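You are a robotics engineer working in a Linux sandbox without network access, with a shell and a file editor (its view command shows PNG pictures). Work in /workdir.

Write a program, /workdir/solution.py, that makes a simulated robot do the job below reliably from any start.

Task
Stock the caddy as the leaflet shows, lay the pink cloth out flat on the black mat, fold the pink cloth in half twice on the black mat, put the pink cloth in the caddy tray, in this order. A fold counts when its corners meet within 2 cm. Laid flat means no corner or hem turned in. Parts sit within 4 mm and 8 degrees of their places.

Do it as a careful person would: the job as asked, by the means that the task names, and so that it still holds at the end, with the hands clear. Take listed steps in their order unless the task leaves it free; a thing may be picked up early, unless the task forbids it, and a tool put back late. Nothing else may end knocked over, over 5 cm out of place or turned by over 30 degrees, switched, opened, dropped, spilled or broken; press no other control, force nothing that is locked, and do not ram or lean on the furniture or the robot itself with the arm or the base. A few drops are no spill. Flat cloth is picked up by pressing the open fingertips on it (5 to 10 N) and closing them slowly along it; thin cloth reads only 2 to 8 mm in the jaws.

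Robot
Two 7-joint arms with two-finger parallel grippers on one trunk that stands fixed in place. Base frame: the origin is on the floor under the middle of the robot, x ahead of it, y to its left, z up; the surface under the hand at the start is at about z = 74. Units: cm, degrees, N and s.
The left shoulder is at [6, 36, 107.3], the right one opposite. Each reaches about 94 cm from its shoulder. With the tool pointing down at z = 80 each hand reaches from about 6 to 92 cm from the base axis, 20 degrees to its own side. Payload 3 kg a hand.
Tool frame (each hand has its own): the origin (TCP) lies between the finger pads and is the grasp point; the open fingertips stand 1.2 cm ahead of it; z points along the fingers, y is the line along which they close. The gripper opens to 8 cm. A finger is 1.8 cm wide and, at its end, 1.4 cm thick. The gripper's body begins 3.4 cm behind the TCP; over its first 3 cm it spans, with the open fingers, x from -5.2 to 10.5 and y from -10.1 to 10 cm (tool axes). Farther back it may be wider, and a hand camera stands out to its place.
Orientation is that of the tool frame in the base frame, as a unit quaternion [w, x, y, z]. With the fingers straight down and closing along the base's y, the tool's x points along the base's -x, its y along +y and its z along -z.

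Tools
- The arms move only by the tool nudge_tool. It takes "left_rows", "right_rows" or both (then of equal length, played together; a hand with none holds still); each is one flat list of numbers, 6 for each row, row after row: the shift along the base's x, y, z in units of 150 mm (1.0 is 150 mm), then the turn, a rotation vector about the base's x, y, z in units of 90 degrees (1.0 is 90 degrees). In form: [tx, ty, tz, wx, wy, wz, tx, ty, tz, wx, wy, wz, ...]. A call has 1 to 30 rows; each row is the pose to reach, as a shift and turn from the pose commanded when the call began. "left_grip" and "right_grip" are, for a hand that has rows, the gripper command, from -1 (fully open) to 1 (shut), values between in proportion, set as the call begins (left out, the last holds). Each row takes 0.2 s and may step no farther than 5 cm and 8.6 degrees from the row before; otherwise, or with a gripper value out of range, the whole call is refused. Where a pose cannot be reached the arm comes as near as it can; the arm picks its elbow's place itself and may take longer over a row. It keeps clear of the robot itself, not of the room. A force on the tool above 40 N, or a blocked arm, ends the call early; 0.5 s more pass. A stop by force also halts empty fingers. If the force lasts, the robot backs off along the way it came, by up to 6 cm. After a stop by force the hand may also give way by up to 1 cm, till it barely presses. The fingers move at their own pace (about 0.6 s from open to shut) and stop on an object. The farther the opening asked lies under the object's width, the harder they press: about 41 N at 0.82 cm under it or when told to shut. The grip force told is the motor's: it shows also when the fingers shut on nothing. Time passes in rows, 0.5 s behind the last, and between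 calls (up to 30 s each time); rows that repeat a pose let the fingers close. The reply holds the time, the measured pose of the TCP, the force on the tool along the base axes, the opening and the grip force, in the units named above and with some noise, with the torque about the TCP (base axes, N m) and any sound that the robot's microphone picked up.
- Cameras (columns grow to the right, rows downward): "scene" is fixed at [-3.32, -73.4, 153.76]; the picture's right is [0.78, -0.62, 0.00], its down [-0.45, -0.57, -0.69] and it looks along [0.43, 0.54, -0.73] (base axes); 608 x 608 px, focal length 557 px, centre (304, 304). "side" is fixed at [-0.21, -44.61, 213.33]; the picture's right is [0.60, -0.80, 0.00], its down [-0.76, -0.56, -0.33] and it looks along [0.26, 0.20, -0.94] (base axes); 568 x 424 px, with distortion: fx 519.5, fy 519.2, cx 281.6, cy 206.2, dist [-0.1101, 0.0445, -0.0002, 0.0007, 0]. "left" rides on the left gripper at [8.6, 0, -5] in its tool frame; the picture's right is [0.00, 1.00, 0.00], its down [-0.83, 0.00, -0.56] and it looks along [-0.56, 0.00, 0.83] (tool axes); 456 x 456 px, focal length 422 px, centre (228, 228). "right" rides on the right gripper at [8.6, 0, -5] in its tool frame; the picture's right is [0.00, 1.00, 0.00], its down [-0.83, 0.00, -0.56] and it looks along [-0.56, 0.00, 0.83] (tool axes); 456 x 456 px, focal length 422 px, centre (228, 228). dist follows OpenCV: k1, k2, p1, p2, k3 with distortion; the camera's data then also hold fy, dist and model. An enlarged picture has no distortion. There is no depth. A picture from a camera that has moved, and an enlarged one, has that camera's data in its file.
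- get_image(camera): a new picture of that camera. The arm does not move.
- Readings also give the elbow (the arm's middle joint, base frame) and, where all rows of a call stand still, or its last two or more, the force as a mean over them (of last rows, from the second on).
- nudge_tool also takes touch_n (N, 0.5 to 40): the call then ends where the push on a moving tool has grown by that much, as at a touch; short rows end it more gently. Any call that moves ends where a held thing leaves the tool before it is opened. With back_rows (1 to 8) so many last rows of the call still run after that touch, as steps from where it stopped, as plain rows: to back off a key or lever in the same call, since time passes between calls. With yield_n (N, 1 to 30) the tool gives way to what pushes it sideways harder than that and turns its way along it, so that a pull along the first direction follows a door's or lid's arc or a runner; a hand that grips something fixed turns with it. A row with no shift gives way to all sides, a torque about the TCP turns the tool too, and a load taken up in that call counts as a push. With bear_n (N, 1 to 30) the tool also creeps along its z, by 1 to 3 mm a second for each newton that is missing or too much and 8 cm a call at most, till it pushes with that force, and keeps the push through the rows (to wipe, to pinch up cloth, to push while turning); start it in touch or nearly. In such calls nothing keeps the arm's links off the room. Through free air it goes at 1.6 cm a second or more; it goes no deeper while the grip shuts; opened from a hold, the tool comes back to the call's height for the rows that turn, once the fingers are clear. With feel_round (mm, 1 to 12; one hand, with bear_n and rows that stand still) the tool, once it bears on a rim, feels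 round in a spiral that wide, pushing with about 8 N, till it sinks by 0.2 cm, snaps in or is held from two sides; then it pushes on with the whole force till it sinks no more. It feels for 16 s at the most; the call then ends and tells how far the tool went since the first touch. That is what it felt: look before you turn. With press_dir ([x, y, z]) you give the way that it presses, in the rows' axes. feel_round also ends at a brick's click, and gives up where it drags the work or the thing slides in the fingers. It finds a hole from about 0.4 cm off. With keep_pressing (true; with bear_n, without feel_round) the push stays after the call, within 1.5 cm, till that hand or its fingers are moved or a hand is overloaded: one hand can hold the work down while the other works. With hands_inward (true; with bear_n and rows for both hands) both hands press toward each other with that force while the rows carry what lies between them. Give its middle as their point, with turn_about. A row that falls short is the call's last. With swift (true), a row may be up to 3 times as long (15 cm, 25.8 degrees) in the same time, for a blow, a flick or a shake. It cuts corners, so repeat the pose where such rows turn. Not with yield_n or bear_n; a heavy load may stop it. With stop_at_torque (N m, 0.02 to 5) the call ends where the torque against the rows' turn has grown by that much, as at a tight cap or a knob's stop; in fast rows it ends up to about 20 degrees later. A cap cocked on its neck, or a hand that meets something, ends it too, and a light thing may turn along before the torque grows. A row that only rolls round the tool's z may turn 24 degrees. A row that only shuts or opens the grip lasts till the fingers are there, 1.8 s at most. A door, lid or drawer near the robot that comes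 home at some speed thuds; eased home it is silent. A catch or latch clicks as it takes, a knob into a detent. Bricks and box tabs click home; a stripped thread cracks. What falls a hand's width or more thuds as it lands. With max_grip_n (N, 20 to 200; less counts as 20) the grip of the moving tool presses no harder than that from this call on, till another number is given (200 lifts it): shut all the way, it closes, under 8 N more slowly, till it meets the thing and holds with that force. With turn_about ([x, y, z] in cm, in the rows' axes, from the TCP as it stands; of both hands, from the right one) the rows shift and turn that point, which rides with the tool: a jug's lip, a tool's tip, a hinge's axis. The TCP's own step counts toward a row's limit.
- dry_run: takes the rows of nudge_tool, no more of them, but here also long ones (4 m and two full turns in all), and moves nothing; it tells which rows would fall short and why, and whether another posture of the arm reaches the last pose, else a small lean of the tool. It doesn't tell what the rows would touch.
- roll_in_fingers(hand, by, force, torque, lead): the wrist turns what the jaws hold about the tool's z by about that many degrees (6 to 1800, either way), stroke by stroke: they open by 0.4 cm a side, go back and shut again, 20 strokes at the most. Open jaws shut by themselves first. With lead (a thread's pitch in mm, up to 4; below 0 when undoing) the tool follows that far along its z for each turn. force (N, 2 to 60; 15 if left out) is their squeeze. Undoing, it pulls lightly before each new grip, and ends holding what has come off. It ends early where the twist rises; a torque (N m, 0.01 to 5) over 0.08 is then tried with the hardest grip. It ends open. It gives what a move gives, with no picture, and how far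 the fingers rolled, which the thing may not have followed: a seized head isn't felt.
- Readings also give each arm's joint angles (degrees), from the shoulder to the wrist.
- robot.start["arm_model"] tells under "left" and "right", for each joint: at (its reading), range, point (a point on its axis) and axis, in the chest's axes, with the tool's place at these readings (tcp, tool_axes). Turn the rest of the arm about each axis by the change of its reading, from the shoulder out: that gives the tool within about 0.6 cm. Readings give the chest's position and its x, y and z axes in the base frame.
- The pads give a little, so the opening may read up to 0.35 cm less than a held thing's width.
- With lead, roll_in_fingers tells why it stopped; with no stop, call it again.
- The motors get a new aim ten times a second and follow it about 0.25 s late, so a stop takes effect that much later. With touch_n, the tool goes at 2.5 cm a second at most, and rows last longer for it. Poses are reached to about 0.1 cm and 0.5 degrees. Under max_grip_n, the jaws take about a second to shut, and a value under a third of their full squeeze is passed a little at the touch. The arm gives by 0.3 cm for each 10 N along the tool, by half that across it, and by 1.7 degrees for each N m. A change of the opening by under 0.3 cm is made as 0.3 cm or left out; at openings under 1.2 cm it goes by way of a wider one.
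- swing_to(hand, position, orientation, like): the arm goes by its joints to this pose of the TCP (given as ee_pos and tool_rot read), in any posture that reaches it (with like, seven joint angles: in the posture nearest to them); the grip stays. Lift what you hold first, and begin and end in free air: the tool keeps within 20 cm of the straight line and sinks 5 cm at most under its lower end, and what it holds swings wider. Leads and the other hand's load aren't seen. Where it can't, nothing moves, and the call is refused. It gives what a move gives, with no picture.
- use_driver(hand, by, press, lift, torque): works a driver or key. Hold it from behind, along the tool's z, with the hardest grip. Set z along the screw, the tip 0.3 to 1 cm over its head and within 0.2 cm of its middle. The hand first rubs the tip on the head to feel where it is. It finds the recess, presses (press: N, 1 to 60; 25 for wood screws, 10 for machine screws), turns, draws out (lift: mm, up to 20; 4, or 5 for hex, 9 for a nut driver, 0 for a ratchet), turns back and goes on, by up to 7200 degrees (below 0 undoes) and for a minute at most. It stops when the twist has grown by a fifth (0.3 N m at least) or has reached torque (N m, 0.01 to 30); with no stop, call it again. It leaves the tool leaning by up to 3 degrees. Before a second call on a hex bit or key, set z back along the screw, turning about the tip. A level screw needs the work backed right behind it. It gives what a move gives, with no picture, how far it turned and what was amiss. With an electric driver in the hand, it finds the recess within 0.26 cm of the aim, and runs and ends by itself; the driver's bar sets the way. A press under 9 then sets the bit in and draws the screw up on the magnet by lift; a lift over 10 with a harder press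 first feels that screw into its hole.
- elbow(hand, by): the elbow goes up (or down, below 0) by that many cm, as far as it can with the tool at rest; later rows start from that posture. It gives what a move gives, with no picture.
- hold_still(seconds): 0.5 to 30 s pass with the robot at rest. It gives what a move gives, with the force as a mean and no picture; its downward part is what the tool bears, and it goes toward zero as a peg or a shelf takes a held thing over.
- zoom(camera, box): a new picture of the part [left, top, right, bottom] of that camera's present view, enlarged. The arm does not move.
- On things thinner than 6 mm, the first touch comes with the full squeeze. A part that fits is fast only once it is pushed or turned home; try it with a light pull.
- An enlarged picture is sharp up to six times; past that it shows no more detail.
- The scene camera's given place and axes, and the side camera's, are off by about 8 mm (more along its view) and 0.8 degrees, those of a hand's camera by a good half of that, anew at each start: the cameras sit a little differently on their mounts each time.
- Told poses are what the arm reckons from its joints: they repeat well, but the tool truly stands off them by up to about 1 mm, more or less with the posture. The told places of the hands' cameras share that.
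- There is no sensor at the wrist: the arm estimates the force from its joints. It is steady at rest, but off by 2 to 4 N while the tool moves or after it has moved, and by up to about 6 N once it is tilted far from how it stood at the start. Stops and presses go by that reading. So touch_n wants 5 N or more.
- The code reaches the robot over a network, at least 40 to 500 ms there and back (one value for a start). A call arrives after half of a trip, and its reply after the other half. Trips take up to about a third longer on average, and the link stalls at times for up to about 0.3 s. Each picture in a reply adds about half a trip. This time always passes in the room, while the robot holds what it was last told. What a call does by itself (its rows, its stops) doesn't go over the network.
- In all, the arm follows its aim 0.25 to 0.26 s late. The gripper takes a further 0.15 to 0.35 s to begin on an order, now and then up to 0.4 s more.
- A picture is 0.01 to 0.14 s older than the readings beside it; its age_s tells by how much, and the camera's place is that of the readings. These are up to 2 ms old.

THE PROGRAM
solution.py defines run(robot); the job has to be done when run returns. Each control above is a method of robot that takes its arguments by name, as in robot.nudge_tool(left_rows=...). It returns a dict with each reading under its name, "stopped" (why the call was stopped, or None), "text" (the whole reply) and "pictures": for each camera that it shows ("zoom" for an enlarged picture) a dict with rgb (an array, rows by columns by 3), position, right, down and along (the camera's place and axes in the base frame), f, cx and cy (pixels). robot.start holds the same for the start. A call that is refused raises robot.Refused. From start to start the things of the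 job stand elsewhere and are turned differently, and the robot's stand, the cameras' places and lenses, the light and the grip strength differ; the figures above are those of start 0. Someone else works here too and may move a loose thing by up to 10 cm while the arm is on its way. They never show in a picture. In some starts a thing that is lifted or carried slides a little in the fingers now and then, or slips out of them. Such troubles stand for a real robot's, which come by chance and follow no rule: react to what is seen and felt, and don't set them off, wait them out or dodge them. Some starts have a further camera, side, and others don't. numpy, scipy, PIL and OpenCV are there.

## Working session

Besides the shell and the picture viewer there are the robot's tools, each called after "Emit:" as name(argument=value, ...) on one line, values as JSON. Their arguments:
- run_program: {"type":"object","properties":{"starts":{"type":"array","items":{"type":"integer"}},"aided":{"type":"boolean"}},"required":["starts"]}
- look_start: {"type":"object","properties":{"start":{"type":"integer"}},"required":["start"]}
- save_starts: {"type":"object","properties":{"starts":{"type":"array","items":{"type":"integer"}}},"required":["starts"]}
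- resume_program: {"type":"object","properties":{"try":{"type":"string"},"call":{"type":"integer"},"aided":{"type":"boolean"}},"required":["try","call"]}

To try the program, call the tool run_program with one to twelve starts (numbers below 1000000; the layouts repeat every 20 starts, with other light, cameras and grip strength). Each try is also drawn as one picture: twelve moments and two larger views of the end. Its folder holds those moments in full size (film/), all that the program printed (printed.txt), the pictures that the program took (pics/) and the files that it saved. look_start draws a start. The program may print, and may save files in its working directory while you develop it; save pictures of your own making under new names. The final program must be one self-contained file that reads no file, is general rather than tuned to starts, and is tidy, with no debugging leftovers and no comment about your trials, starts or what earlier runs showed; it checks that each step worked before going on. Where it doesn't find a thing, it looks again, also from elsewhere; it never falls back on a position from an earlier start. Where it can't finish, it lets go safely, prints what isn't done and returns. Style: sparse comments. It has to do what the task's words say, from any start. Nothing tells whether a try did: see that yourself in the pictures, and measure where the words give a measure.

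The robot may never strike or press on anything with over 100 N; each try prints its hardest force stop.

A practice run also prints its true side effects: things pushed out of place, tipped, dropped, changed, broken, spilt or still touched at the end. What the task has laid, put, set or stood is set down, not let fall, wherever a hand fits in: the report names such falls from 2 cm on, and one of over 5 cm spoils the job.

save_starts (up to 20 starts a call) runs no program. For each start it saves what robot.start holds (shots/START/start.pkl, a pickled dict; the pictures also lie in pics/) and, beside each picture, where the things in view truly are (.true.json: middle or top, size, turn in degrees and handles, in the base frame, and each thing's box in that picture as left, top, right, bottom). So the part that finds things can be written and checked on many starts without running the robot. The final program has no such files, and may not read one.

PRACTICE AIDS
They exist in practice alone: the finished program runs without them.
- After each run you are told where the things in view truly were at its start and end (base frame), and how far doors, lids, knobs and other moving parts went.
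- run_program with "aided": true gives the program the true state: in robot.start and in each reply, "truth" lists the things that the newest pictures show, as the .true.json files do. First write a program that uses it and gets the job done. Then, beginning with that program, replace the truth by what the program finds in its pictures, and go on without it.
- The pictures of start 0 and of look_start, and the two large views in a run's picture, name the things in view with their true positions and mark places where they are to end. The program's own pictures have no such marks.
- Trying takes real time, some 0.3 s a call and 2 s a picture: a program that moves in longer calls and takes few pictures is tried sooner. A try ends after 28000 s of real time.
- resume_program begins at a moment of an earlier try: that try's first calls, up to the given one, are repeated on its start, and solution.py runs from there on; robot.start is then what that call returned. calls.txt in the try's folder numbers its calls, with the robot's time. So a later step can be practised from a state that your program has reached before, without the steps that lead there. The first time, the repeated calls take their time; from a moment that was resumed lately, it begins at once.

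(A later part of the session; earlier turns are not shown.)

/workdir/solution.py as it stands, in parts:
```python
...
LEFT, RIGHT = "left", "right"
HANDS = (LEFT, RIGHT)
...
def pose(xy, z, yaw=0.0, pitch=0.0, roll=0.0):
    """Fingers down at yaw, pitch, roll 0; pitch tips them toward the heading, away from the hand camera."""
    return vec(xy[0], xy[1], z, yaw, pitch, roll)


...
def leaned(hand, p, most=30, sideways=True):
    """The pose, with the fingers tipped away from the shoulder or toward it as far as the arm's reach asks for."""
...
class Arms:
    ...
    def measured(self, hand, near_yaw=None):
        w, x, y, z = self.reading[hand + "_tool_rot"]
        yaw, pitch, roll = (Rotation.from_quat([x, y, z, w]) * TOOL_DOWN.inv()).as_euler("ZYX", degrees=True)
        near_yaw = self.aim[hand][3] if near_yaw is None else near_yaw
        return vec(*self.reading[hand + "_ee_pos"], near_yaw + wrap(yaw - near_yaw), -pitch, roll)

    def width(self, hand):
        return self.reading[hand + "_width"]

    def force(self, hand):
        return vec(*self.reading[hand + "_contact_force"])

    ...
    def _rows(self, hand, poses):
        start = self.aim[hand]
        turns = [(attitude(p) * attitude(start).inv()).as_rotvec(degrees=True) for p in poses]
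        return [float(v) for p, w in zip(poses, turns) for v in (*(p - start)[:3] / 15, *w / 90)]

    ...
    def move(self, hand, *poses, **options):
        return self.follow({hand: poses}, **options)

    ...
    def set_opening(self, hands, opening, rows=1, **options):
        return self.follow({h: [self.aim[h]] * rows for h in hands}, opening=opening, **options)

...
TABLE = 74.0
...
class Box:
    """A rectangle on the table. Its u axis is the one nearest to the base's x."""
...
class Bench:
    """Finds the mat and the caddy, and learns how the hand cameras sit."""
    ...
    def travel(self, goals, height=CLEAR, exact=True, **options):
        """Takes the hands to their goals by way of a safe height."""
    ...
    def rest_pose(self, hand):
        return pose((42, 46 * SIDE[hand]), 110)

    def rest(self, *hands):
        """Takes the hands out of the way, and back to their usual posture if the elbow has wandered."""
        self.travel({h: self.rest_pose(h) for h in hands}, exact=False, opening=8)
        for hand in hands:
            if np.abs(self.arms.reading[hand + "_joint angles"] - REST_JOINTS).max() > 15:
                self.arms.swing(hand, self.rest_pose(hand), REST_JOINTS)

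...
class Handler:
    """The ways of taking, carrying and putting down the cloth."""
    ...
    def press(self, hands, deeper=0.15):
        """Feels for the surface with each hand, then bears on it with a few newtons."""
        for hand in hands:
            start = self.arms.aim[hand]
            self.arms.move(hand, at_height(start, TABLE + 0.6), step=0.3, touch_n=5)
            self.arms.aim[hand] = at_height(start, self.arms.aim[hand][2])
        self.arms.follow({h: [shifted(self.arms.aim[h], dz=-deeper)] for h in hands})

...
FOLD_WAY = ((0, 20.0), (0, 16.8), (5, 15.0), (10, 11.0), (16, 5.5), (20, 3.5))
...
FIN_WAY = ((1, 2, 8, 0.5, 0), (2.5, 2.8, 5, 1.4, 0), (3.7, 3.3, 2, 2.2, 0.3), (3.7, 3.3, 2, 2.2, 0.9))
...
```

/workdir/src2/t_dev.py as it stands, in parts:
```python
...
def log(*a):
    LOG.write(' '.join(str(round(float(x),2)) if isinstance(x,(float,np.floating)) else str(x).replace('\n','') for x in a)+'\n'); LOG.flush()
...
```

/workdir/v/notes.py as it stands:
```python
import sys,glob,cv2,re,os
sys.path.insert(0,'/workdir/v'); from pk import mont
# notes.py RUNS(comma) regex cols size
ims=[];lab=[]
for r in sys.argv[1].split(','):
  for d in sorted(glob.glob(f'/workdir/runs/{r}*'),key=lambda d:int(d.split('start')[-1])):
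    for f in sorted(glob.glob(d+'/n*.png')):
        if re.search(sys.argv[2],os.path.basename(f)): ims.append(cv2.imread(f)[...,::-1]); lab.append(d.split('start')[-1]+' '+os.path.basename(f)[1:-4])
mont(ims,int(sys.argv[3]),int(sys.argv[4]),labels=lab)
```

View /workdir/v/m.png

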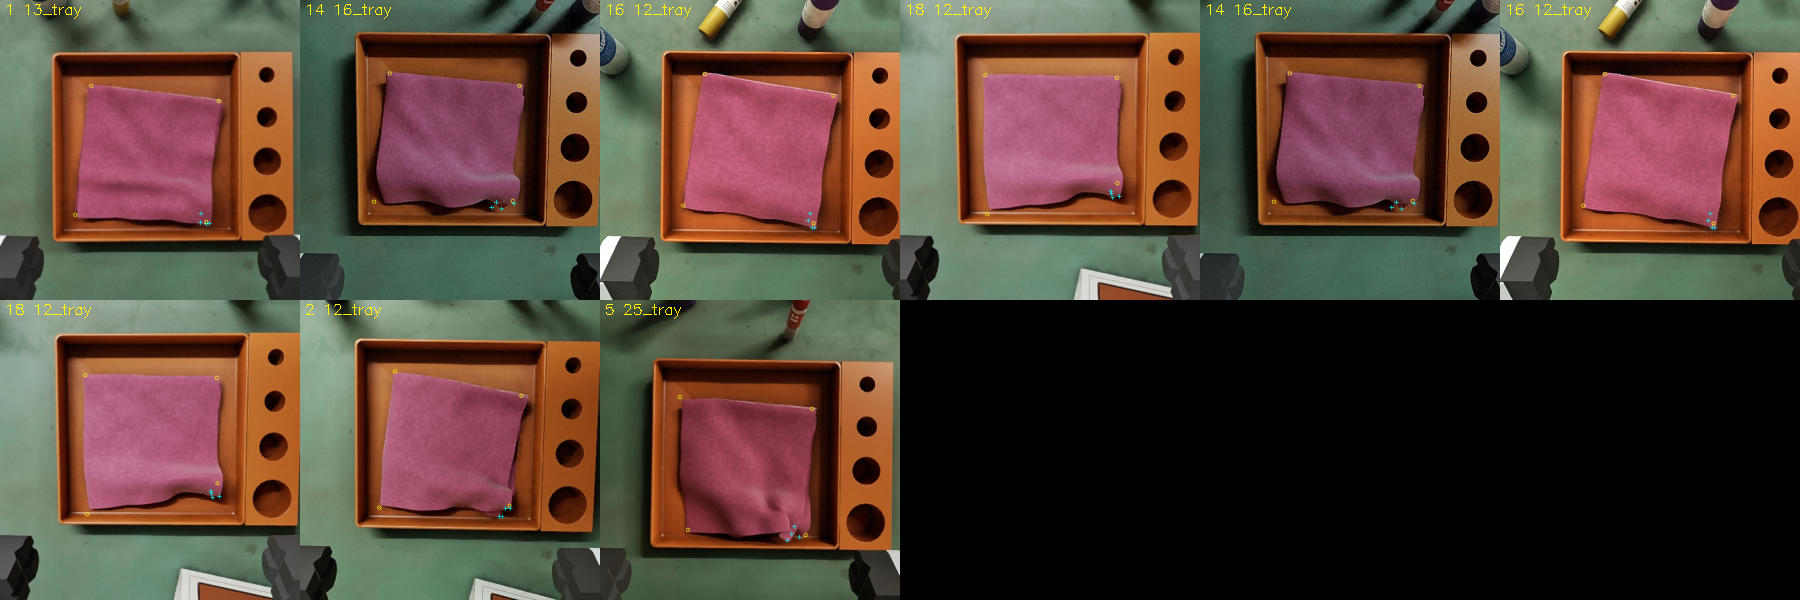

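```bash
cd /workdir; grep -vE "limit|pinch|STATE" runs/091_start11/log.txt | sed -E 's/\[\[[^|]*\]\] *\|/|/; s/\(\[\[.*\]\], //' | cut -c1-110 | head -70; rm -f v/m.png; python3 v/notes.py 091_start11 "." 10 190
```

```text
   ~ 31.3 swing_to left [13.0, -36.0, -25.0, 145.0, -15.0, 68.0, -2.0] [-16.0, -32.0, -0.0, 146.0, 0.0, 66.0, 
VAR 0 {}
[27] 36 pile area 0.181 | 0.19, 81.4, [10.5, 19.9])
[39] 70 kite area 0.097 [47.3  3. ] 22.01 | 0.22, 79.9, [6.3, 25.7])
[53] 107 kite area 0.135 [41.9 -0.3] 25.41 | 0.26, 80.4, [6.3, 26.9])
[68] 153 kite area 0.204 [42.6 -3.9] 28.93 | 0.34, 78.0, [5.0, 17.6])
[89] 203 kite area 0.317 [40.5 -6.7] 32.0 | 0.43, 77.7, [5.5, 20.8])
[102] 231 diagonal 34.01 | 0.17, 103.2, [16.8, 37.1])
[108] 242 triangle area 0.434 [43.4  0.2] | 0.55, 78.0, [16.8, 36.4])
   ! reach 247.4 {'left': ([47.0, 0.0, 78.0, 10.0, 0.0, 0.0], [47.0, 1.0, 81.0, 10.0, 0.0, 0.0], 46, [58.2, 25
   ~ 248.3 elbow left [58.0, 25.0, -16.0, 129.0, 15.0, 27.0, 40.0] [58.0, 25.0, -16.0, 130.0, 15.0, 27.0, 40.0
   ~ 249.2 elbow right [17.0, 36.0, 8.0, 118.0, 24.0, 22.0, -89.0] [17.0, 36.0, 8.0, 118.0, 24.0, 22.0, -89.0]
   ! reach 250.0 {'left': ([47.0, 0.0, 78.0, 10.0, 0.0, 0.0], [47.0, 1.0, 81.0, 10.0, 0.0, 0.0], 46, [58.0, 25
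[113] 250 FAILED the hand did not get to its place: out of reach | 0.55, 78.0, [16.8, 36.4])
   ! reach 251.3 {'left': ([42.0, 46.0, 110.0, 0.0, 0.0, 0.0], [47.0, 1.0, 82.0, 10.0, 0.0, 0.0], 37, [58.4, 2
   ~ 252.2 elbow left [58.0, 24.0, -17.0, 130.0, 14.0, 28.0, 40.0] [58.0, 24.0, -17.0, 130.0, 14.0, 28.0, 40.0
   ~ 253.2 elbow right [17.0, 36.0, 8.0, 118.0, 24.0, 22.0, -89.0] [17.0, 36.0, 8.0, 118.0, 24.0, 22.0, -89.0]
   ! reach 254.0 {'left': ([42.0, 46.0, 110.0, 0.0, 0.0, 0.0], [47.0, 1.0, 82.0, 10.0, 0.0, 0.0], 37, [58.4, 2
   ~ 256.9 swing_to left [58.0, 24.0, -17.0, 130.0, 14.0, 28.0, 40.0] [-15.0, -32.0, -0.0, 146.0, 0.0, 66.0, -
[124] 272 after area 0.210 | 0.22, 80.2, [4.1, 8.5])
[136] 306 kite area 0.163 [52.2  1. ] 24.98 | 0.35, 77.8, [11.1, 22.1])
[150] 342 kite area 0.243 [48.4 -4. ] 29.12 | 0.42, 78.1, [8.8, 27.5])
[171] 395 kite area 0.365 [ 43.1 -10.2] 35.16 | 0.5, 77.8, [13.5, 38.7])
[184] 424 diagonal 37.0 | 0.17, 103.0, [23.9, 43.3])
[190] 435 triangle area 0.280 [44.6  7.6] | 0.42, 77.5, [21.5, 38.0])
[198] 457 edge 26.14 | 0.12, 110.3, [23.7, 36.8])
[205] 472 toward area 0.853 | 0.86, 76.6, [25.7, 39.4])
[213] 492 edge 26.75 | 0.09, 107.1, [23.6, 37.1])
[220] 506 away area 0.854 [[ 43.1 -13.2] [ 69.9 -14. ] [ 69.7  16.2] [ 44.1  15. ]] [26.8 30.2 25.6 28.3] [0.5
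[228] 522 drawn area 0.939 [[-14.4 -11.9] [ 15.2 -10.7] [ 12.9  19.4] [-15.2  16.1]] [29.7 30.1 28.3 28. ] [0.
[236] 545 edge 26.07 | 0.08, 107.1, [23.9, 37.6])
[243] 559 toward area 0.803 | 0.82, 76.9, [20.9, 35.5])
[251] 580 edge 26.67 | 0.09, 107.0, [18.2, 33.8])
[258] 595 away area 0.764 [[ 46.3 -12.9] [ 70.1 -13.6] [ 70.1  16.7] [ 47.2  15.5]] [23.8 30.3 22.9 28.5] [0.3
[266] 613 edge 26.8 | 0.1, 107.0, [20.4, 35.2])
[273] 629 toward area 0.809 | 0.81, 77.4, [23.1, 37.0])
[281] 647 edge 26.92 | 0.09, 107.1, [23.3, 37.0])
[288] 662 away area 0.852 [[ 43.7 -13.2] [ 70.1 -13.9] [ 69.5  16.4] [ 43.9  15.1]] [26.4 30.3 25.7 28.3] [0.3
[296] 680 drawn area 0.940 [[-16.9 -12. ] [ 13.  -12.6] [ 12.9  17.7] [-14.8  16.4]] [29.9 30.3 27.8 28.5] [0.
   ~ 683.5 swing_to right [-37.0, -34.0, 19.0, 145.0, 11.0, 68.0, -26.0] [-15.0, -32.0, -0.0, 146.0, 0.0, 67.0
[321] 728 kite area 0.428 [ 41.  -11.1] 36.22 | 0.59, 77.3, [17.2, 39.2])
[334] 757 diagonal 37.0 | 0.18, 103.4, [24.9, 43.2])
[340] 769 triangle area 0.312 [42.9  6.7] | 0.44, 77.9, [21.8, 40.1])
[348] 785 edge 22.47 | 0.16, 110.2, [21.4, 35.3])
[355] 800 toward area 0.786 | 0.8, 77.4, [28.2, 38.4])
[363] 819 edge 25.8 | 0.09, 107.1, [23.9, 37.0])
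[370] 833 away area 0.836 [[ 44.8 -13.9] [ 69.4 -12.5] [ 70.1  15.6] [ 42.6  14.9]] [24.6 28.2 27.6 28.9] [0.2
[378] 852 drawn area 0.932 [[-16.5 -11.8] [ 11.9 -11.7] [ 13.5  17. ] [-16.7  16.4]] [28.3 28.7 30.2 28.3] [0.
[386] 870 edge 26.89 | 0.08, 107.2, [24.0, 37.7])
[393] 884 toward area 0.816 | 0.84, 77.1, [27.1, 38.7])
[407] 915 edge 26.23 | 0.09, 107.1, [24.0, 37.5])
[414] 930 away area 0.839 [[ 44.9 -14.3] [ 69.3 -12.5] [ 70.   15.8] [ 42.5  14.9]] [24.5 28.3 27.5 29.3] [0.2
[422] 948 drawn area 0.942 [[-16.6 -12.1] [ 11.8 -11.8] [ 13.5  16.9] [-16.9  16.6]] [28.4 28.7 30.3 28.7] [0.
[430] 966 edge 26.68 | 0.09, 106.9, [24.9, 37.6])
[437] 980 toward area 0.804 | 0.82, 77.1, [26.4, 38.6])
[451] 1011 edge 26.33 | 0.08, 107.1, [23.8, 37.0])
[458] 1027 away area 0.849 [[ 44.9 -14.2] [ 69.8 -12.7] [ 70.1  15.7] [ 42.5  14.9]] [24.9 28.4 27.6 29.3] [0.
[466] 1045 drawn area 0.937 [[-16.9 -12. ] [ 11.7 -12. ] [ 13.4  16.6] [-16.6  16.8]] [28.6 28.6 29.9 28.8] [0
   ~ 1048.4 swing_to right [-39.0, -35.0, 21.0, 145.0, 13.0, 68.0, -27.0] [-16.0, -32.0, 0.0, 146.0, 0.0, 67.0
[485] 1085 kite area 0.277 [ 42.7 -10.3] 35.29 | 0.37, 78.3, [11.7, 37.2])
[498] 1113 diagonal 37.0 | 0.17, 103.8, [25.6, 40.6])
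[504] 1124 triangle area 0.284 [44.1  6.3] | 0.41, 77.7, [22.0, 38.7])
[512] 1143 edge 20.84 | 0.18, 110.5, [22.5, 36.1])
[519] 1157 toward area 0.419 | 0.44, 77.6, [22.9, 37.5])
   ~ 1159.1 swing_to right [1.0, -33.0, -15.0, 146.0, -9.0, 68.0, -8.0] [-15.0, -32.0, -0.0, 146.0, -0.0, 66.0
[538] 1196 kite area 0.316 [51.9 -9.5] 35.15 | 0.42, 78.7, [14.1, 37.9])
[545] 1216 diagonal 37.0 | 0.15, 103.8, [25.3, 42.2])
[551] 1227 triangle area 0.287 [43.4  5.9] | 0.43, 77.4, [22.4, 38.7])
[559] 1242 edge 20.61 | 0.18, 110.9, [22.1, 35.6])
[566] 1256 toward area 0.444 | 0.47, 77.4, [22.3, 37.3])
```

View /workdir/v/m.png

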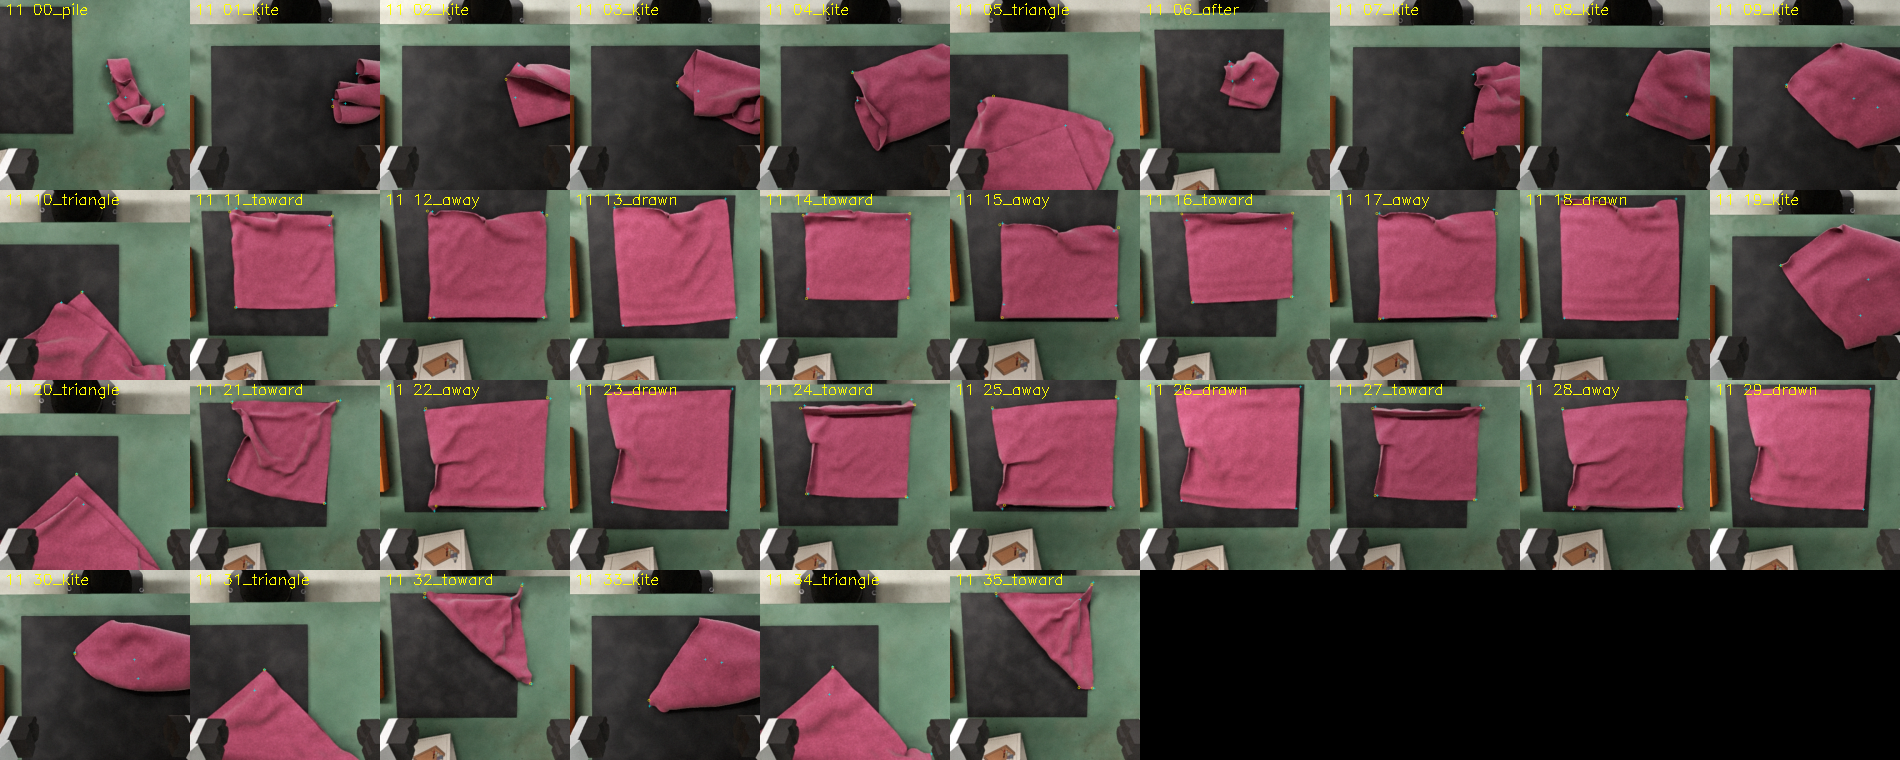

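```bash
cd /workdir; cat > v/seq.py <<'E'
import sys,glob,re
for d in sorted(glob.glob(f'/workdir/runs/{sys.argv[1]}*'),key=lambda d:int(d.split('start')[-1])):
    o=[]
    for l in open(d+'/log.txt'):
        m=re.match(r'\[\d+\] \d+ (\w+) (.*?) ?\|.*\]\], ([\d.]+), [\d.]+, \[.*, (.*)\]\)',l)
        if l.startswith('FAILED'): o.append('F!('+l[7:40].strip()+')')
        if not m: continue
        t,a,op,sp=m.groups()
        if t=='kite': o.append('k'+a.split()[-1][:2])
        elif t in('diagonal','edge'): o.append(t[0]+a[:2])
        elif t in('toward','away','drawn','brushed'): o.append(t[:2].upper()+op[1:] if op!='1.0' else t[:2].upper()+'1')
        elif t=='FAILED': o.append('F('+a[:28]+')')
        elif t in('fold1','fold2','tray'): o.append(t+('' if t=='fold1' else ':'+sp))
    print(d.split('start')[-1],' '.join(o))
E
python3 v/seq.py 091; python3 v/seq.py 075 | cut -c1-200
```

```text
0 k37 d37 e22 TO.86 F(the fingers did not get hold) k15 k33 d37 e24 TO.94 e26 AW.88 DR1 BR1 fold1 F!(the hand did not get to its place) k13 k29 k32 d37 e20 TO.56 k35 d37 e20 TO.77 e24 AW.88 DR.98 BR.98 fold1 F!(the fingers did not get hold of t)
1 k30 k31 d34 e25 TO.76 e25 AW.88 DR1 fold1 fold2:1.4 tray:1.8
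2 k38 d37 e23 TO.93 e26 AW.87 DR.99 fold1 fold2:1.4 tray:1.8
3 k36 d37 e25 TO.93 e26 AW.88 DR.99 fold1 fold2:1.6 F!(the hand did not get to its place) k33 d37 e21 TO.77 e23 F(stopped in row 2 (right hand) e28 TO.88 e28 AW.88 DR.99 e28 TO.91 e28 AW.91 DR.99 fold1 fold2:1.8 F!(the hand did not get to its place)
5 k35 d37 e22 TO.82 e24 AW.86 DR.96 e26 TO.87 e25 AW.89 DR.98 e27 TO.87 e25 AW.9 DR.98 F(the fingers did not get hold) e26 TO.87 e25 AW.9 DR1 e26 TO.87 e25 AW.9 DR.99 fold1 fold2:1.7 tray:3.0
6 k38 d37 e23 TO.83 e26 AW.88 DR1 fold1 fold2:17.7 F!(the corners of the second fold do) k28 k33 d37 e24 TO.74 F(the fingers did not get hold) k39 d37 e23 TO.87 e23 AW.89 DR1 BR1 fold1 F!(the hand did not get to its place)
11 k22 k25 k28 k32 d34 F(the hand did not get to its ) k24 k29 k35 d37 e26 TO.86 e26 AW.85 DR.95 e26 TO.82 e26 AW.76 e26 TO.81 e26 AW.86 DR.94 k36 d37 e22 TO.8 e25 AW.85 DR.94 e26 TO.84 e26 AW.86 DR.94 e26 TO.82 e26 AW.86 DR.95 k35 d37 e20 TO.44 k35 d37 e20 TO.47 F!(the cloth does not lie flat)
12 k23 k30 k33 d37 e22 TO.68 e21 TO.74 e25 AW.9 DR1 fold1 F!(the hand did not get to its place) k20 k27 k35 d37 e20 TO.44 k36 d37 e20 TO.78 e26 AW.88 DR.99 fold1 F!(the hand did not get to its place)
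13 k35 d37 e21 TO.85 e24 AW.88 DR1 fold1 F!(the hand did not get to its place) k13 k20 k30 k33 d37 e21 TO.87 e25 AW.9 DR1 fold1 F!(the hand did not get to its place)
14 k26 k36 d37 e21 TO.8 e22 AW.85 DR.98 e27 TO.88 e27 AW.89 DR1 fold1 fold2:1.7 tray:2.8
16 k33 d37 e21 TO.85 e25 AW.88 DR.97 fold1 fold2:1.3 tray:2.3
18 k34 d37 e22 TO.8 e26 AW.86 DR.98 fold1 fold2:1.2 tray:1.9
0 k37 d37 e21 TO.89 e24 AW.87 DR1 fold1 fold2:4.6 tray:12.2
1 k32 d37 e22 TO.74 e23 AW.85 DR.96 e26 TO.87 e26 AW.88 DR1 fold1 fold2:2.4 tray:2.3 F!(the cloth does not lie folded in) k16 k37 d37 e21 TO.9 e26 AW.86 DR.98 fold1 fold2:5.4 F!(the corners of the sec
2 k38 d37 e24 TO.83 e22 AW.83 DR.98 e25 TO.88 e27 AW.88 DR1 fold1 fold2:12.1 F!(the corners of the second fold do) k26 k33 d37 e21 TO.81 e22 AW.89 DR.98 fold1 fold2:2.1 tray:2.4
3 k35 d37 e26 TO.59 k36 d37 e22 TO.88 e23 F(stopped in row 2 (right hand) e25 TO.87 e25 AW.86 DR1 fold1 fold2:1.6 F!(the cloth came open as it was lif) k30 k37 d37 e22 TO.77 e22 AW.82 DR.96 e28 TO.89 
5 k36 d37 e23 TO.8 e26 AW.89 DR1 fold1 fold2:11.6 F!(the corners of the second fold do) F(the fingers did not get hold) k26 k28 k28 k34 d37 e21 TO.81 e22 AW.82 DR.96 BR.97 e27 TO.87 e27 AW.88 DR1 fold
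6 k33 d35 e21 TO.76 e20 AW.83 DR.97 e28 TO.87 e26 AW.88 DR.98 fold1 fold2:1.1 tray:1.7
11 k22 k26 k35 d37 e22 TO.7 e22 AW.82 DR.95 e28 TO.87 e26 AW.87 DR.99 fold1 fold2:1.4 tray:2.3
12 k29 k38 d37 e22 TO.78 e21 AW.86 DR.95 e28 TO.87 e26 AW.85 DR1 fold1 F!(out of reach) k16 k27 k25 k28 F(two opposite corners were no) k29 k30 k32 d34 e21 TO.65 e21 AW.79 e26 TO.79 e27 AW.83 DR.98 e2
13 k35 d37 e23 TO.95 e26 AW.91 DR1 fold1 F!(out of reach) k37 d37 e21 TO.88 e24 AW.87 DR.98 fold1 F!(out of reach)
14 k27 k34 d37 e21 TO.8 e25 AW.87 DR.99 fold1 fold2:1.3 tray:2.7 F!(the cloth does not lie folded in) k29 k34 d37 e20 TO.75 e23 AW.82 DR.95 e26 TO.82 e25 AW.89 DR.99 fold1 fold2:3.5 tray:2.2
16 k32 d37 F(the fingers did not get hold) k17 k36 d37 e21 TO.76 e22 AW.73 e25 TO.83 e24 AW.88 DR.99 fold1 fold2:1.4 tray:1.6 F!(the cloth does not lie folded in) k22 k36 d37 e21 TO.73 e20 AW.77 e24 T
18 k37 d37 e22 TO.87 e26 AW.86 DR.98 e26 TO.87 e26 AW.9 DR.99 fold1 fold2:19.7 F!(the corners of the second fold do) k28 k34 d37 e22 TO.84 e23 AW.88 DR.98 e26 TO.86 e26 AW.89 DR.99 fold1 fold2:1.2 tra
```

```bash
cd /workdir; python3 - <<'E'
import glob,re
for d in sorted(glob.glob('runs/091*')+glob.glob('runs/075*')):
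    L=open(d+'/log.txt').read().split('\n')
    for i,l in enumerate(L):
        if ' triangle ' in l:
            w=[x for x in L[i+1:i+8] if 'pinch' in x][:1]; t=[x for x in L[i+1:i+12] if ' toward ' in x or 'FAILED' in x][:1]; e=[x for x in L[i+1:i+8] if ' edge ' in x][:1]
            print(d[5:],l.split()[4],w[0].split('], ')[-1][:4] if w else None,e[0].split()[3] if e else None,' '.join(t[0].split()[3:5]) if t else None,end=' ; ')
    print()
E
grep -B4 -A3 "row 2 (right" runs/091_start3/log.txt | cut -c1-260 | head -9; grep -B3 "did not get hold" runs/091_start{0,5,6}/log.txt | cut -c1-220
```

```text
075_start0 0.311 0.18 21.84 area 0.864 ; 
075_start1 0.303 0.23 22.25 area 0.709 ; 075_start1 0.308 0.18 21.77 area 0.881 ; 
075_start11 0.312 0.25 22.28 area 0.689 ; 
075_start12 0.325 0.21 22.17 area 0.767 ; 075_start12 0.215 0.18 21.11 area 0.634 ; 
075_start13 0.340 0.22 23.87 area 0.916 ; 075_start13 0.314 0.26 21.97 area 0.851 ; 
075_start14 0.256 0.25 21.72 area 0.782 ; 075_start14 0.249 0.22 20.05 area 0.732 ; 
075_start16 0.166 4.55 None the fingers ; 075_start16 0.277 0.25 21.84 area 0.756 ; 075_start16 0.252 0.23 21.0 area 0.718 ; 
075_start18 0.318 0.15 22.81 area 0.831 ; 075_start18 0.227 0.19 22.88 area 0.794 ; 
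075_start2 0.328 0.24 24.1 area 0.815 ; 075_start2 0.252 0.28 21.79 area 0.798 ; 
075_start3 0.345 0.29 26.02 area 0.571 ; 075_start3 0.321 0.24 22.97 area 0.868 ; 075_start3 0.294 0.18 22.34 area 0.776 ; 
075_start5 0.315 0.16 23.14 area 0.772 ; 075_start5 0.270 0.18 21.82 area 0.782 ; 
075_start6 0.243 0.27 21.06 area 0.730 ; 
091_start0 0.314 0.22 22.53 area 0.840 ; 091_start0 0.300 0.18 24.62 area 0.930 ; 091_start0 0.153 0.18 20.41 area 0.537 ; 091_start0 0.265 0.18 20.77 area 0.760 ; 
091_start1 0.374 0.2) 25.4 area 0.731 ; 
091_start11 0.434 4.5) None the hand ; 091_start11 0.280 0.19 26.14 area 0.853 ; 091_start11 0.312 0.22 22.47 area 0.786 ; 091_start11 0.284 0.37 20.84 area 0.419 ; 091_start11 0.287 0.25 20.61 area 0.444 ; 
091_start12 0.325 0.26 22.81 area 0.664 ; 091_start12 0.264 0.26 20.53 area 0.412 ; 091_start12 0.271 0.2) 20.81 area 0.750 ; 
091_start13 0.279 0.29 21.31 area 0.817 ; 091_start13 0.273 0.31 21.5 area 0.847 ; 
091_start14 0.284 0.22 21.51 area 0.782 ; 
091_start16 0.235 0.2) 21.94 area 0.828 ; 
091_start18 0.264 0.25 22.69 area 0.770 ; 
091_start2 0.279 0.16 23.18 area 0.914 ; 
091_start3 0.343 0.18 25.51 area 0.921 ; 091_start3 0.285 0.17 21.91 area 0.756 ; 
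091_start5 0.299 0.18 22.73 area 0.793 ; 
091_start6 0.313 0.27 23.42 area 0.804 ; 091_start6 0.235 0.14 24.38 area 0.735 ; 091_start6 0.323 0.25 23.07 area 0.855 ; 
[171] 367 edge 21.91 | ([[60.2, 4.9, 110.0], [59.9, 7.0, 87.5], [62.0, 30.3, 83.7], [63.1, 31.1, 109.2]], 0.15, 111.2, [23.7, 36.6])
[178] 381 toward area 0.756 [[44.8  7.1] [69.7  6.2] [74.5 32.5] [45.6 29.4]] | ([[44.2, 7.7, 73.5], [70.3, 8.8, 74.4], [74.2, 32.4, 74.8], [45.6, 29.8, 73.3]], 0.77, 77.5, [23.9, 38.9])
   pinch {'left': ([71.0, 30.3, 76.6, -100.2, 0.0, 0.0], 0.17), 'right': ([66.9, 8.3, 77.5, 79.8, 0.0, 0.0], 0.17)}
[186] 399 edge 23.96 | ([[69.0, 1.3, 81.8], [70.4, 4.1, 105.3], [68.2, 30.3, 103.1], [67.6, 29.0, 82.2]], 0.09, 106.7, [23.7, 36.0])
   ! 407.3 stopped in row 2 (right hand): the force on the tool passed its limit at 40
[189] 407 FAILED stopped in row 2 (right hand): the force on the tool passed its limit at 40 N (the readings are from after the stop); the commanded pose is now the measured one | ([[60.8, -0.7, 74.4], [83.0, 5.5, 74.4], [83.6, 30.0, 74.4], [60.0, 28.7, 74.4]]
[196] 416 after area 0.876 | ([[61.2, -0.6, 74.4], [84.4, 5.7, 74.4], [84.7, 29.7, 74.4], [60.4, 28.7, 74.4]], 0.86, 77.6, [24.0, 38.3])
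   pinch {'left': ([63.7, 27.7, 76.6, -88.7, 0.0, 0.0], 0.22), 'right': ([64.7, 0.8, 76.6, 91.3, -12.0, 0.3], 0.22)}
[204] 433 edge 28.0 | ([[63.7, 3.0, 104.4], [63.2, 4.9, 81.1], [64.7, 32.6, 80.5], [64.4, 32.9, 104.0]], 0.08, 107.0, [23.5, 38.1])
runs/091_start0/log.txt-[68] 136 edge 22.53 | ([[47.4, -15.2, 110.6], [49.3, 12.3, 109.1], [45.2, 11.7, 86.1], [51.9, -13.5, 85.0]], 0.15, 110.6, [26.0, 36.5])
runs/091_start0/log.txt-[75] 152 toward area 0.840 [[ 31.5 -15.7] [ 60.5 -13.8] [ 58.8  15.5] [ 33.7  12.8]] | ([[32.0, -15.4, 75.8], [34.1, 12.6, 75.5], [58.8, 15.5, 74.7], [59.9, -13.2, 76.5]], 0.86, 77.2, [28.0, 40.9]
runs/091_start0/log.txt-   pinch {'left': ([55.6, 13.2, 76.2, -86.8, 0.0, 0.0], 0.26), 'right': ([57.2, -12.6, 77.2, 93.2, 0.0, 0.0], 4.51)}
runs/091_start0/log.txt:[95] 186 FAILED the fingers did not get hold of the cloth | ([[32.1, -15.3, 76.0], [33.2, 13.0, 74.8], [56.9, 15.3, 74.3], [58.6, -12.1, 75.6]], 0.85, 76.4, [26.7, 39.4])
--
runs/091_start0/log.txt-   ! 936.4 stopped in row 1 (right hand): the force on the tool passed its limit at 40
runs/091_start0/log.txt-   ! 945.9 stopped in row 1 (right hand): the force on the tool passed its limit at 40
runs/091_start0/log.txt-   pinch {'right': ([46.2, -13.5, 76.6, 89.7, 15.1, 0.4], 5.03)}
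runs/091_start0/log.txt:FAILED the fingers did not get hold of the cloth
--
runs/091_start5/log.txt-   ! 388.0 stopped in row 1 (left hand): the force on the tool passed its limit at 40 
runs/091_start5/log.txt-   ! 396.9 stopped in row 1 (left hand): the force on the tool passed its limit at 40 
runs/091_start5/log.txt-   pinch {'left': ([38.5, 31.2, 77.3, -47.4, 0.0, 0.0], 4.53)}
runs/091_start5/log.txt:[191] 402 FAILED the fingers did not get hold of the cloth | ([[36.2, 5.0, 74.6], [65.9, 5.8, 74.4], [65.2, 33.2, 74.8], [36.1, 33.9, 74.6]], 0.96, 76.2, [28.9, 41.0])
--
runs/091_start6/log.txt-[204] 484 edge 24.38 | ([[56.8, -23.8, 88.6], [55.1, -21.0, 110.4], [56.1, 4.8, 108.6], [56.3, 3.2, 83.3]], 0.14, 110.4, [25.4, 36.4])
runs/091_start6/log.txt-[211] 504 toward area 0.735 [[ 42.8 -21.8] [ 61.4 -26.3] [ 68.8   0.8] [ 40.9   4.6]] | ([[61.1, -25.5, 76.3], [43.2, -21.4, 75.9], [40.9, 4.8, 74.4], [68.5, 0.8, 75.4]], 0.74, 77.7, [26.3, 36.5])
runs/091_start6/log.txt-   pinch {'left': ([65.2, 0.5, 76.5, -105.1, 0.0, 0.0], 0.25), 'right': ([58.3, -23.2, 77.2, 74.9, 0.0, 0.0], 4.54)}
runs/091_start6/log.txt:[231] 550 FAILED the fingers did not get hold of the cloth | ([[62.4, -26.0, 74.4], [48.5, -20.3, 76.1], [40.7, 4.9, 74.7], [67.0, 1.3, 74.8]], 0.72, 77.4, [26.4, 37.8])
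```

```bash
cd /workdir; cat > src2/t_air.py <<'E'
import re
def run(robot):
    B=Bench(robot); A=B.arms; B.rest(*HANDS)
    for (x,y) in ((53,-23),(53,-13),(48,-8),(58,-13),(48,2),(58,-8),(68,12),(53,17)):
       res=[]; s,e=min(12,77-x),max(-15,41-x)
       for p0,pl,gd,sv in ((16,14,10.9,0),(16,18,10.9,0),(16,22,10.9,0),(12,18,10.9,0),(8,18,10.9,0),(16,18,10.9,4),(16,18,11.9,0)):
        xx=x-1.8; yy=y+sv-5.5; way=[(s-r,z) for r,z in FOLD_WAY]+[(e,2.7)]; g=12.6
        R=[pose((xx,yy),91,90,p0)]+[pose((xx,yy),75.8,90,p0)]*3+[pose((xx,yy-b),75.8+z,90,min(p,p0)) for b,z,p,_,_ in FIN_WAY]+[pose((xx,yy-3.7),80,90,12),pose((xx,yy-3.7),89,90,12)]+[leaned(RIGHT,pose((x+r,y+1.8-g/2),74+z,90,12)) for r,z in way]
        L=[B.rest_pose(LEFT),pose((xx,yy+gd+10),91,-90,pl),pose((xx,yy+gd+10),77.5,-90,pl),pose((xx,yy+gd),76.1,-90,pl)]+[pose((xx,yy+gd-a),76.1+z,-90,pl) for _,_,_,a,z in FIN_WAY]+[pose((xx,yy-3.7+g),80,-90,pl),pose((xx,yy-3.7+g),89,-90,pl)]+[leaned(LEFT,pose((x+r,y+1.8+g/2),74+z,-90,pl)) for r,z in way]
        try: t=robot.dry_run(left_rows=A._rows(LEFT,L),right_rows=A._rows(RIGHT,R))['text']
        except Exception as ex: t=str(ex)
        res.append('ok' if 'every row' in t else ';'.join(h[0]+r.replace(' ','') for h,r in re.findall(r'(left|right) hand would fall short: row ([\d, ]+)',t)) or t[:50])
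       print(x,y,res)
E
cat src2/[a-s]_*.py src2/t_air.py > solution.py
```

```text
(no output)
```

Emit:
run_program(starts=[7], aided=true)

```text
start 7: the program ran to its end; ended at 20 s after 57 calls; force stops 0; side effects: none; picture: runs/092_start7/film.png
truly, at the start (base frame, cm): spray bottle middle [34.4, -26.8, 79.7], turned -9.0 degrees; glue stick middle [31.8, -38.9, 78.6], turned 83.0 degrees; oil dropper middle [36.5, -38.6, 78.4], turned -107.0 degrees; tube of nozzle needles middle [32.3, -21.9, 78.3], turned -80.0 degrees; pink cloth middle [48.8, 38.3, 75.7], its own corners [[38.3, 36.5, 74.1], [47.2, 38.8, 74.1], [59.4, 48.2, 74.6], [45.0, 32.3, 74.2]], 21% lying open; black mat top [48.2, 2.0, 74.3], turned -90.0 degrees; caddy tray top [49.7, -34.5, 74.7], turned -90.0 degrees; cleaning caddy middle [49.7, -31.8, 75.6], turned -90.0 degrees
truly, at the end (base frame, cm): spray bottle middle [34.4, -26.8, 79.7], turned -9.0 degrees; glue stick middle [31.8, -38.9, 78.6], turned 83.0 degrees; oil dropper middle [36.5, -38.6, 78.4], turned -107.0 degrees; tube of nozzle needles middle [32.3, -21.9, 78.3], turned -80.0 degrees; pink cloth middle [48.8, 38.3, 75.7], its own corners [[38.3, 36.5, 74.1], [47.2, 38.8, 74.1], [59.4, 48.2, 74.6], [45.0, 32.3, 74.2]], 21% lying open; black mat top [48.2, 2.0, 74.3], turned -90.0 degrees; caddy tray top [49.7, -34.5, 74.7], turned -90.0 degrees; cleaning caddy middle [49.7, -31.8, 75.6], turned -90.0 degrees
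53 -23 ['ok', 'ok', 'ok', 'ok', 'ok', 'ok', 'ok']
53 -13 ['ok', 'ok', 'ok', 'ok', 'ok', 'ok', 'ok']
48 -8 ['ok', 'ok', 'ok', 'ok', 'ok', 'ok', 'ok']
58 -13 ['ok', 'ok', 'ok', 'ok', 'ok', 'ok', 'ok']
48 2 ['ok', 'ok', 'ok', 'ok', 'ok', 'ok', 'ok']
58 -8 ['ok', 'ok', 'ok', 'ok', 'ok', 'ok', 'ok']
68 12 ['ok', 'ok', 'ok', 'ok', 'ok', 'ok', 'ok']
53 17 ['ok', 'ok', 'ok', 'ok', 'ok', 'ok', 'ok']
```

```bash
cd /workdir; cat > src2/t_chat.py <<'E'
def run(robot):
    B=Bench(robot); A=B.arms; B.rest(*HANDS); B.mat=Box((48.2,-8),0,(36,36)); H=Handler(B)
    for hand,xy,yaw,pitch in ((RIGHT,(46.2,-13.5),90,16),(LEFT,(38.5,6),-47,0),(RIGHT,(36,-20),90,0)):
        B.travel({hand:pose(xy,TABLE+3,yaw,pitch)},opening=5); print(hand,xy,A.reading[hand+'_joint angles'])
        for mode in ('plain','slow','steps'):
            res=[]
            for deeper in (0.11,0.15,0.2,0.25):
                A.move(hand,pose(xy,TABLE+2.6,yaw,pitch),opening=5,max_grip_n=200); A.set_opening([hand],5)
                H.press([hand],deeper); z=A.aim[hand][2]; f=A.force(hand)[2]
                if mode=='steps':
                    for o in (4.2,3.4,2.6,1.8,0):
                        st=A.set_opening([hand],o)
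                        if st: break
                else: st=A.set_opening([hand],0,rows=2,**({'max_grip_n':40} if mode=='slow' else {}))
                res.append((round(f,1),('STOP' if st else 'ok'),round(A.width(hand),1),round(A.measured(hand)[2]-z,2),round(A.force(hand)[2],1)))
            print('  ',mode,' '.join(str([float(x) if not isinstance(x,str) else x for x in r]) for r in res))
        B.rest(hand)
E
cat src2/[a-s]_*.py src2/t_chat.py > solution.py
```

```text
(no output)
```

Emit:
run_program(starts=[0], aided=true)

```text
start 0: the program ran to its end; ended at 277 s after 209 calls; force stops 36, the hardest at 45 N; side effects: none; picture: runs/093_start0/film.png
truly, at the start (base frame, cm): spray bottle middle [41.8, -59.6, 79.7], turned 163.0 degrees; glue stick middle [34.1, -53.5, 78.6], turned 84.0 degrees; oil dropper middle [36.2, -37.7, 78.4], turned -85.0 degrees; tube of nozzle needles middle [34.7, -31.7, 78.3], turned -90.0 degrees; pink cloth middle [56.8, 28.4, 76.0], its own corners [[45.3, 24.0, 74.1], [56.9, 26.7, 74.1], [64.9, 39.3, 74.1], [56.2, 21.8, 74.1]], 25% lying open; black mat top [48.2, -8.0, 74.3], turned -90.0 degrees; caddy tray top [49.7, -44.5, 74.7], turned -90.0 degrees; leaflet middle [81.2, -15.0, 87.3], turned -97.0 degrees; cleaning caddy middle [49.7, -41.8, 75.6], turned -90.0 degrees
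truly, at the end (base frame, cm): spray bottle middle [41.8, -59.6, 79.7], turned 163.0 degrees; glue stick middle [34.1, -53.5, 78.6], turned 84.0 degrees; oil dropper middle [36.2, -37.7, 78.4], turned -85.0 degrees; tube of nozzle needles middle [34.7, -31.7, 78.3], turned -90.0 degrees; pink cloth middle [56.8, 28.4, 76.0], its own corners [[45.3, 24.0, 74.1], [56.9, 26.7, 74.1], [64.9, 39.3, 74.1], [56.2, 21.8, 74.1]], 25% lying open; black mat top [48.2, -8.0, 74.3], turned -90.0 degrees; caddy tray top [49.7, -44.5, 74.7], turned -90.0 degrees; cleaning caddy middle [49.7, -41.8, 75.6], turned -90.0 degrees
right (46.2, -13.5) [26.3, 23.9, 6.0, 141.0, 59.3, 13.1, -116.0]
   plain [5.0, 'ok', 0.0, 0.11, 5.2] [8.7, 'STOP', 0.0, 0.15, -0.2] [5.2, 'STOP', 1.6, 0.17, 1.4] [7.2, 'STOP', 3.6, 0.45, 1.7]
   slow [4.0, 'ok', 0.0, 0.12, 3.4] [4.1, 'ok', 0.0, 0.15, 8.4] [2.8, 'STOP', 3.9, 0.18, 0.9] [7.3, 'STOP', 1.3, 0.25, -1.0]
   steps [2.9, 'ok', 0.0, 0.11, 5.5] [4.1, 'STOP', 0.0, 0.17, 0.1] [5.6, 'ok', 0.0, 0.17, 7.2] [6.5, 'STOP', 4.2, 0.25, 1.5]
left (38.5, 6) [22.2, 23.1, 15.5, 145.2, -25.8, 14.1, 14.8]
   plain [2.2, 'ok', 0.0, 0.11, 2.5] [2.8, 'STOP', 1.4, 0.16, -0.8] [3.4, 'STOP', 3.1, 0.19, -0.3] [5.5, 'ok', 0.0, 0.25, 6.8]
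   slow [4.0, 'STOP', 0.6, 0.13, -0.7] [1.3, 'STOP', 1.2, 0.15, -1.8] [4.9, 'STOP', 2.4, 0.2, -0.5] [6.0, 'STOP', 0.4, 0.25, 2.8]
   steps [3.1, 'STOP', 3.8, 0.12, 0.5] [2.0, 'STOP', 3.0, 0.14, 0.4] [5.5, 'STOP', 3.4, 0.19, 1.2] [7.0, 'STOP', 4.7, 0.25, 1.5]
right (36, -20) [25.6, 14.3, 1.2, 164.1, -4.6, 1.5, -58.7]
   plain [2.8, 'STOP', 4.5, 0.25, -0.4] [2.4, 'STOP', 4.4, 0.18, -0.1] [5.3, 'STOP', 1.9, 0.3, -1.1] [5.1, 'STOP', 2.1, 0.25, -0.8]
   slow [2.8, 'STOP', 0.0, 0.09, 1.0] [3.0, 'STOP', 0.3, 0.16, 1.2] [4.0, 'STOP', 4.7, 0.34, 1.2] [4.7, 'STOP', 0.0, 0.28, -0.7]
   steps [2.3, 'STOP', 4.2, 0.12, -0.3] [4.1, 'STOP', 0.2, 0.14, -0.9] [3.7, 'STOP', 4.2, 0.22, 0.5] [6.0, 'STOP', 3.9, 0.26, -1.2]
```

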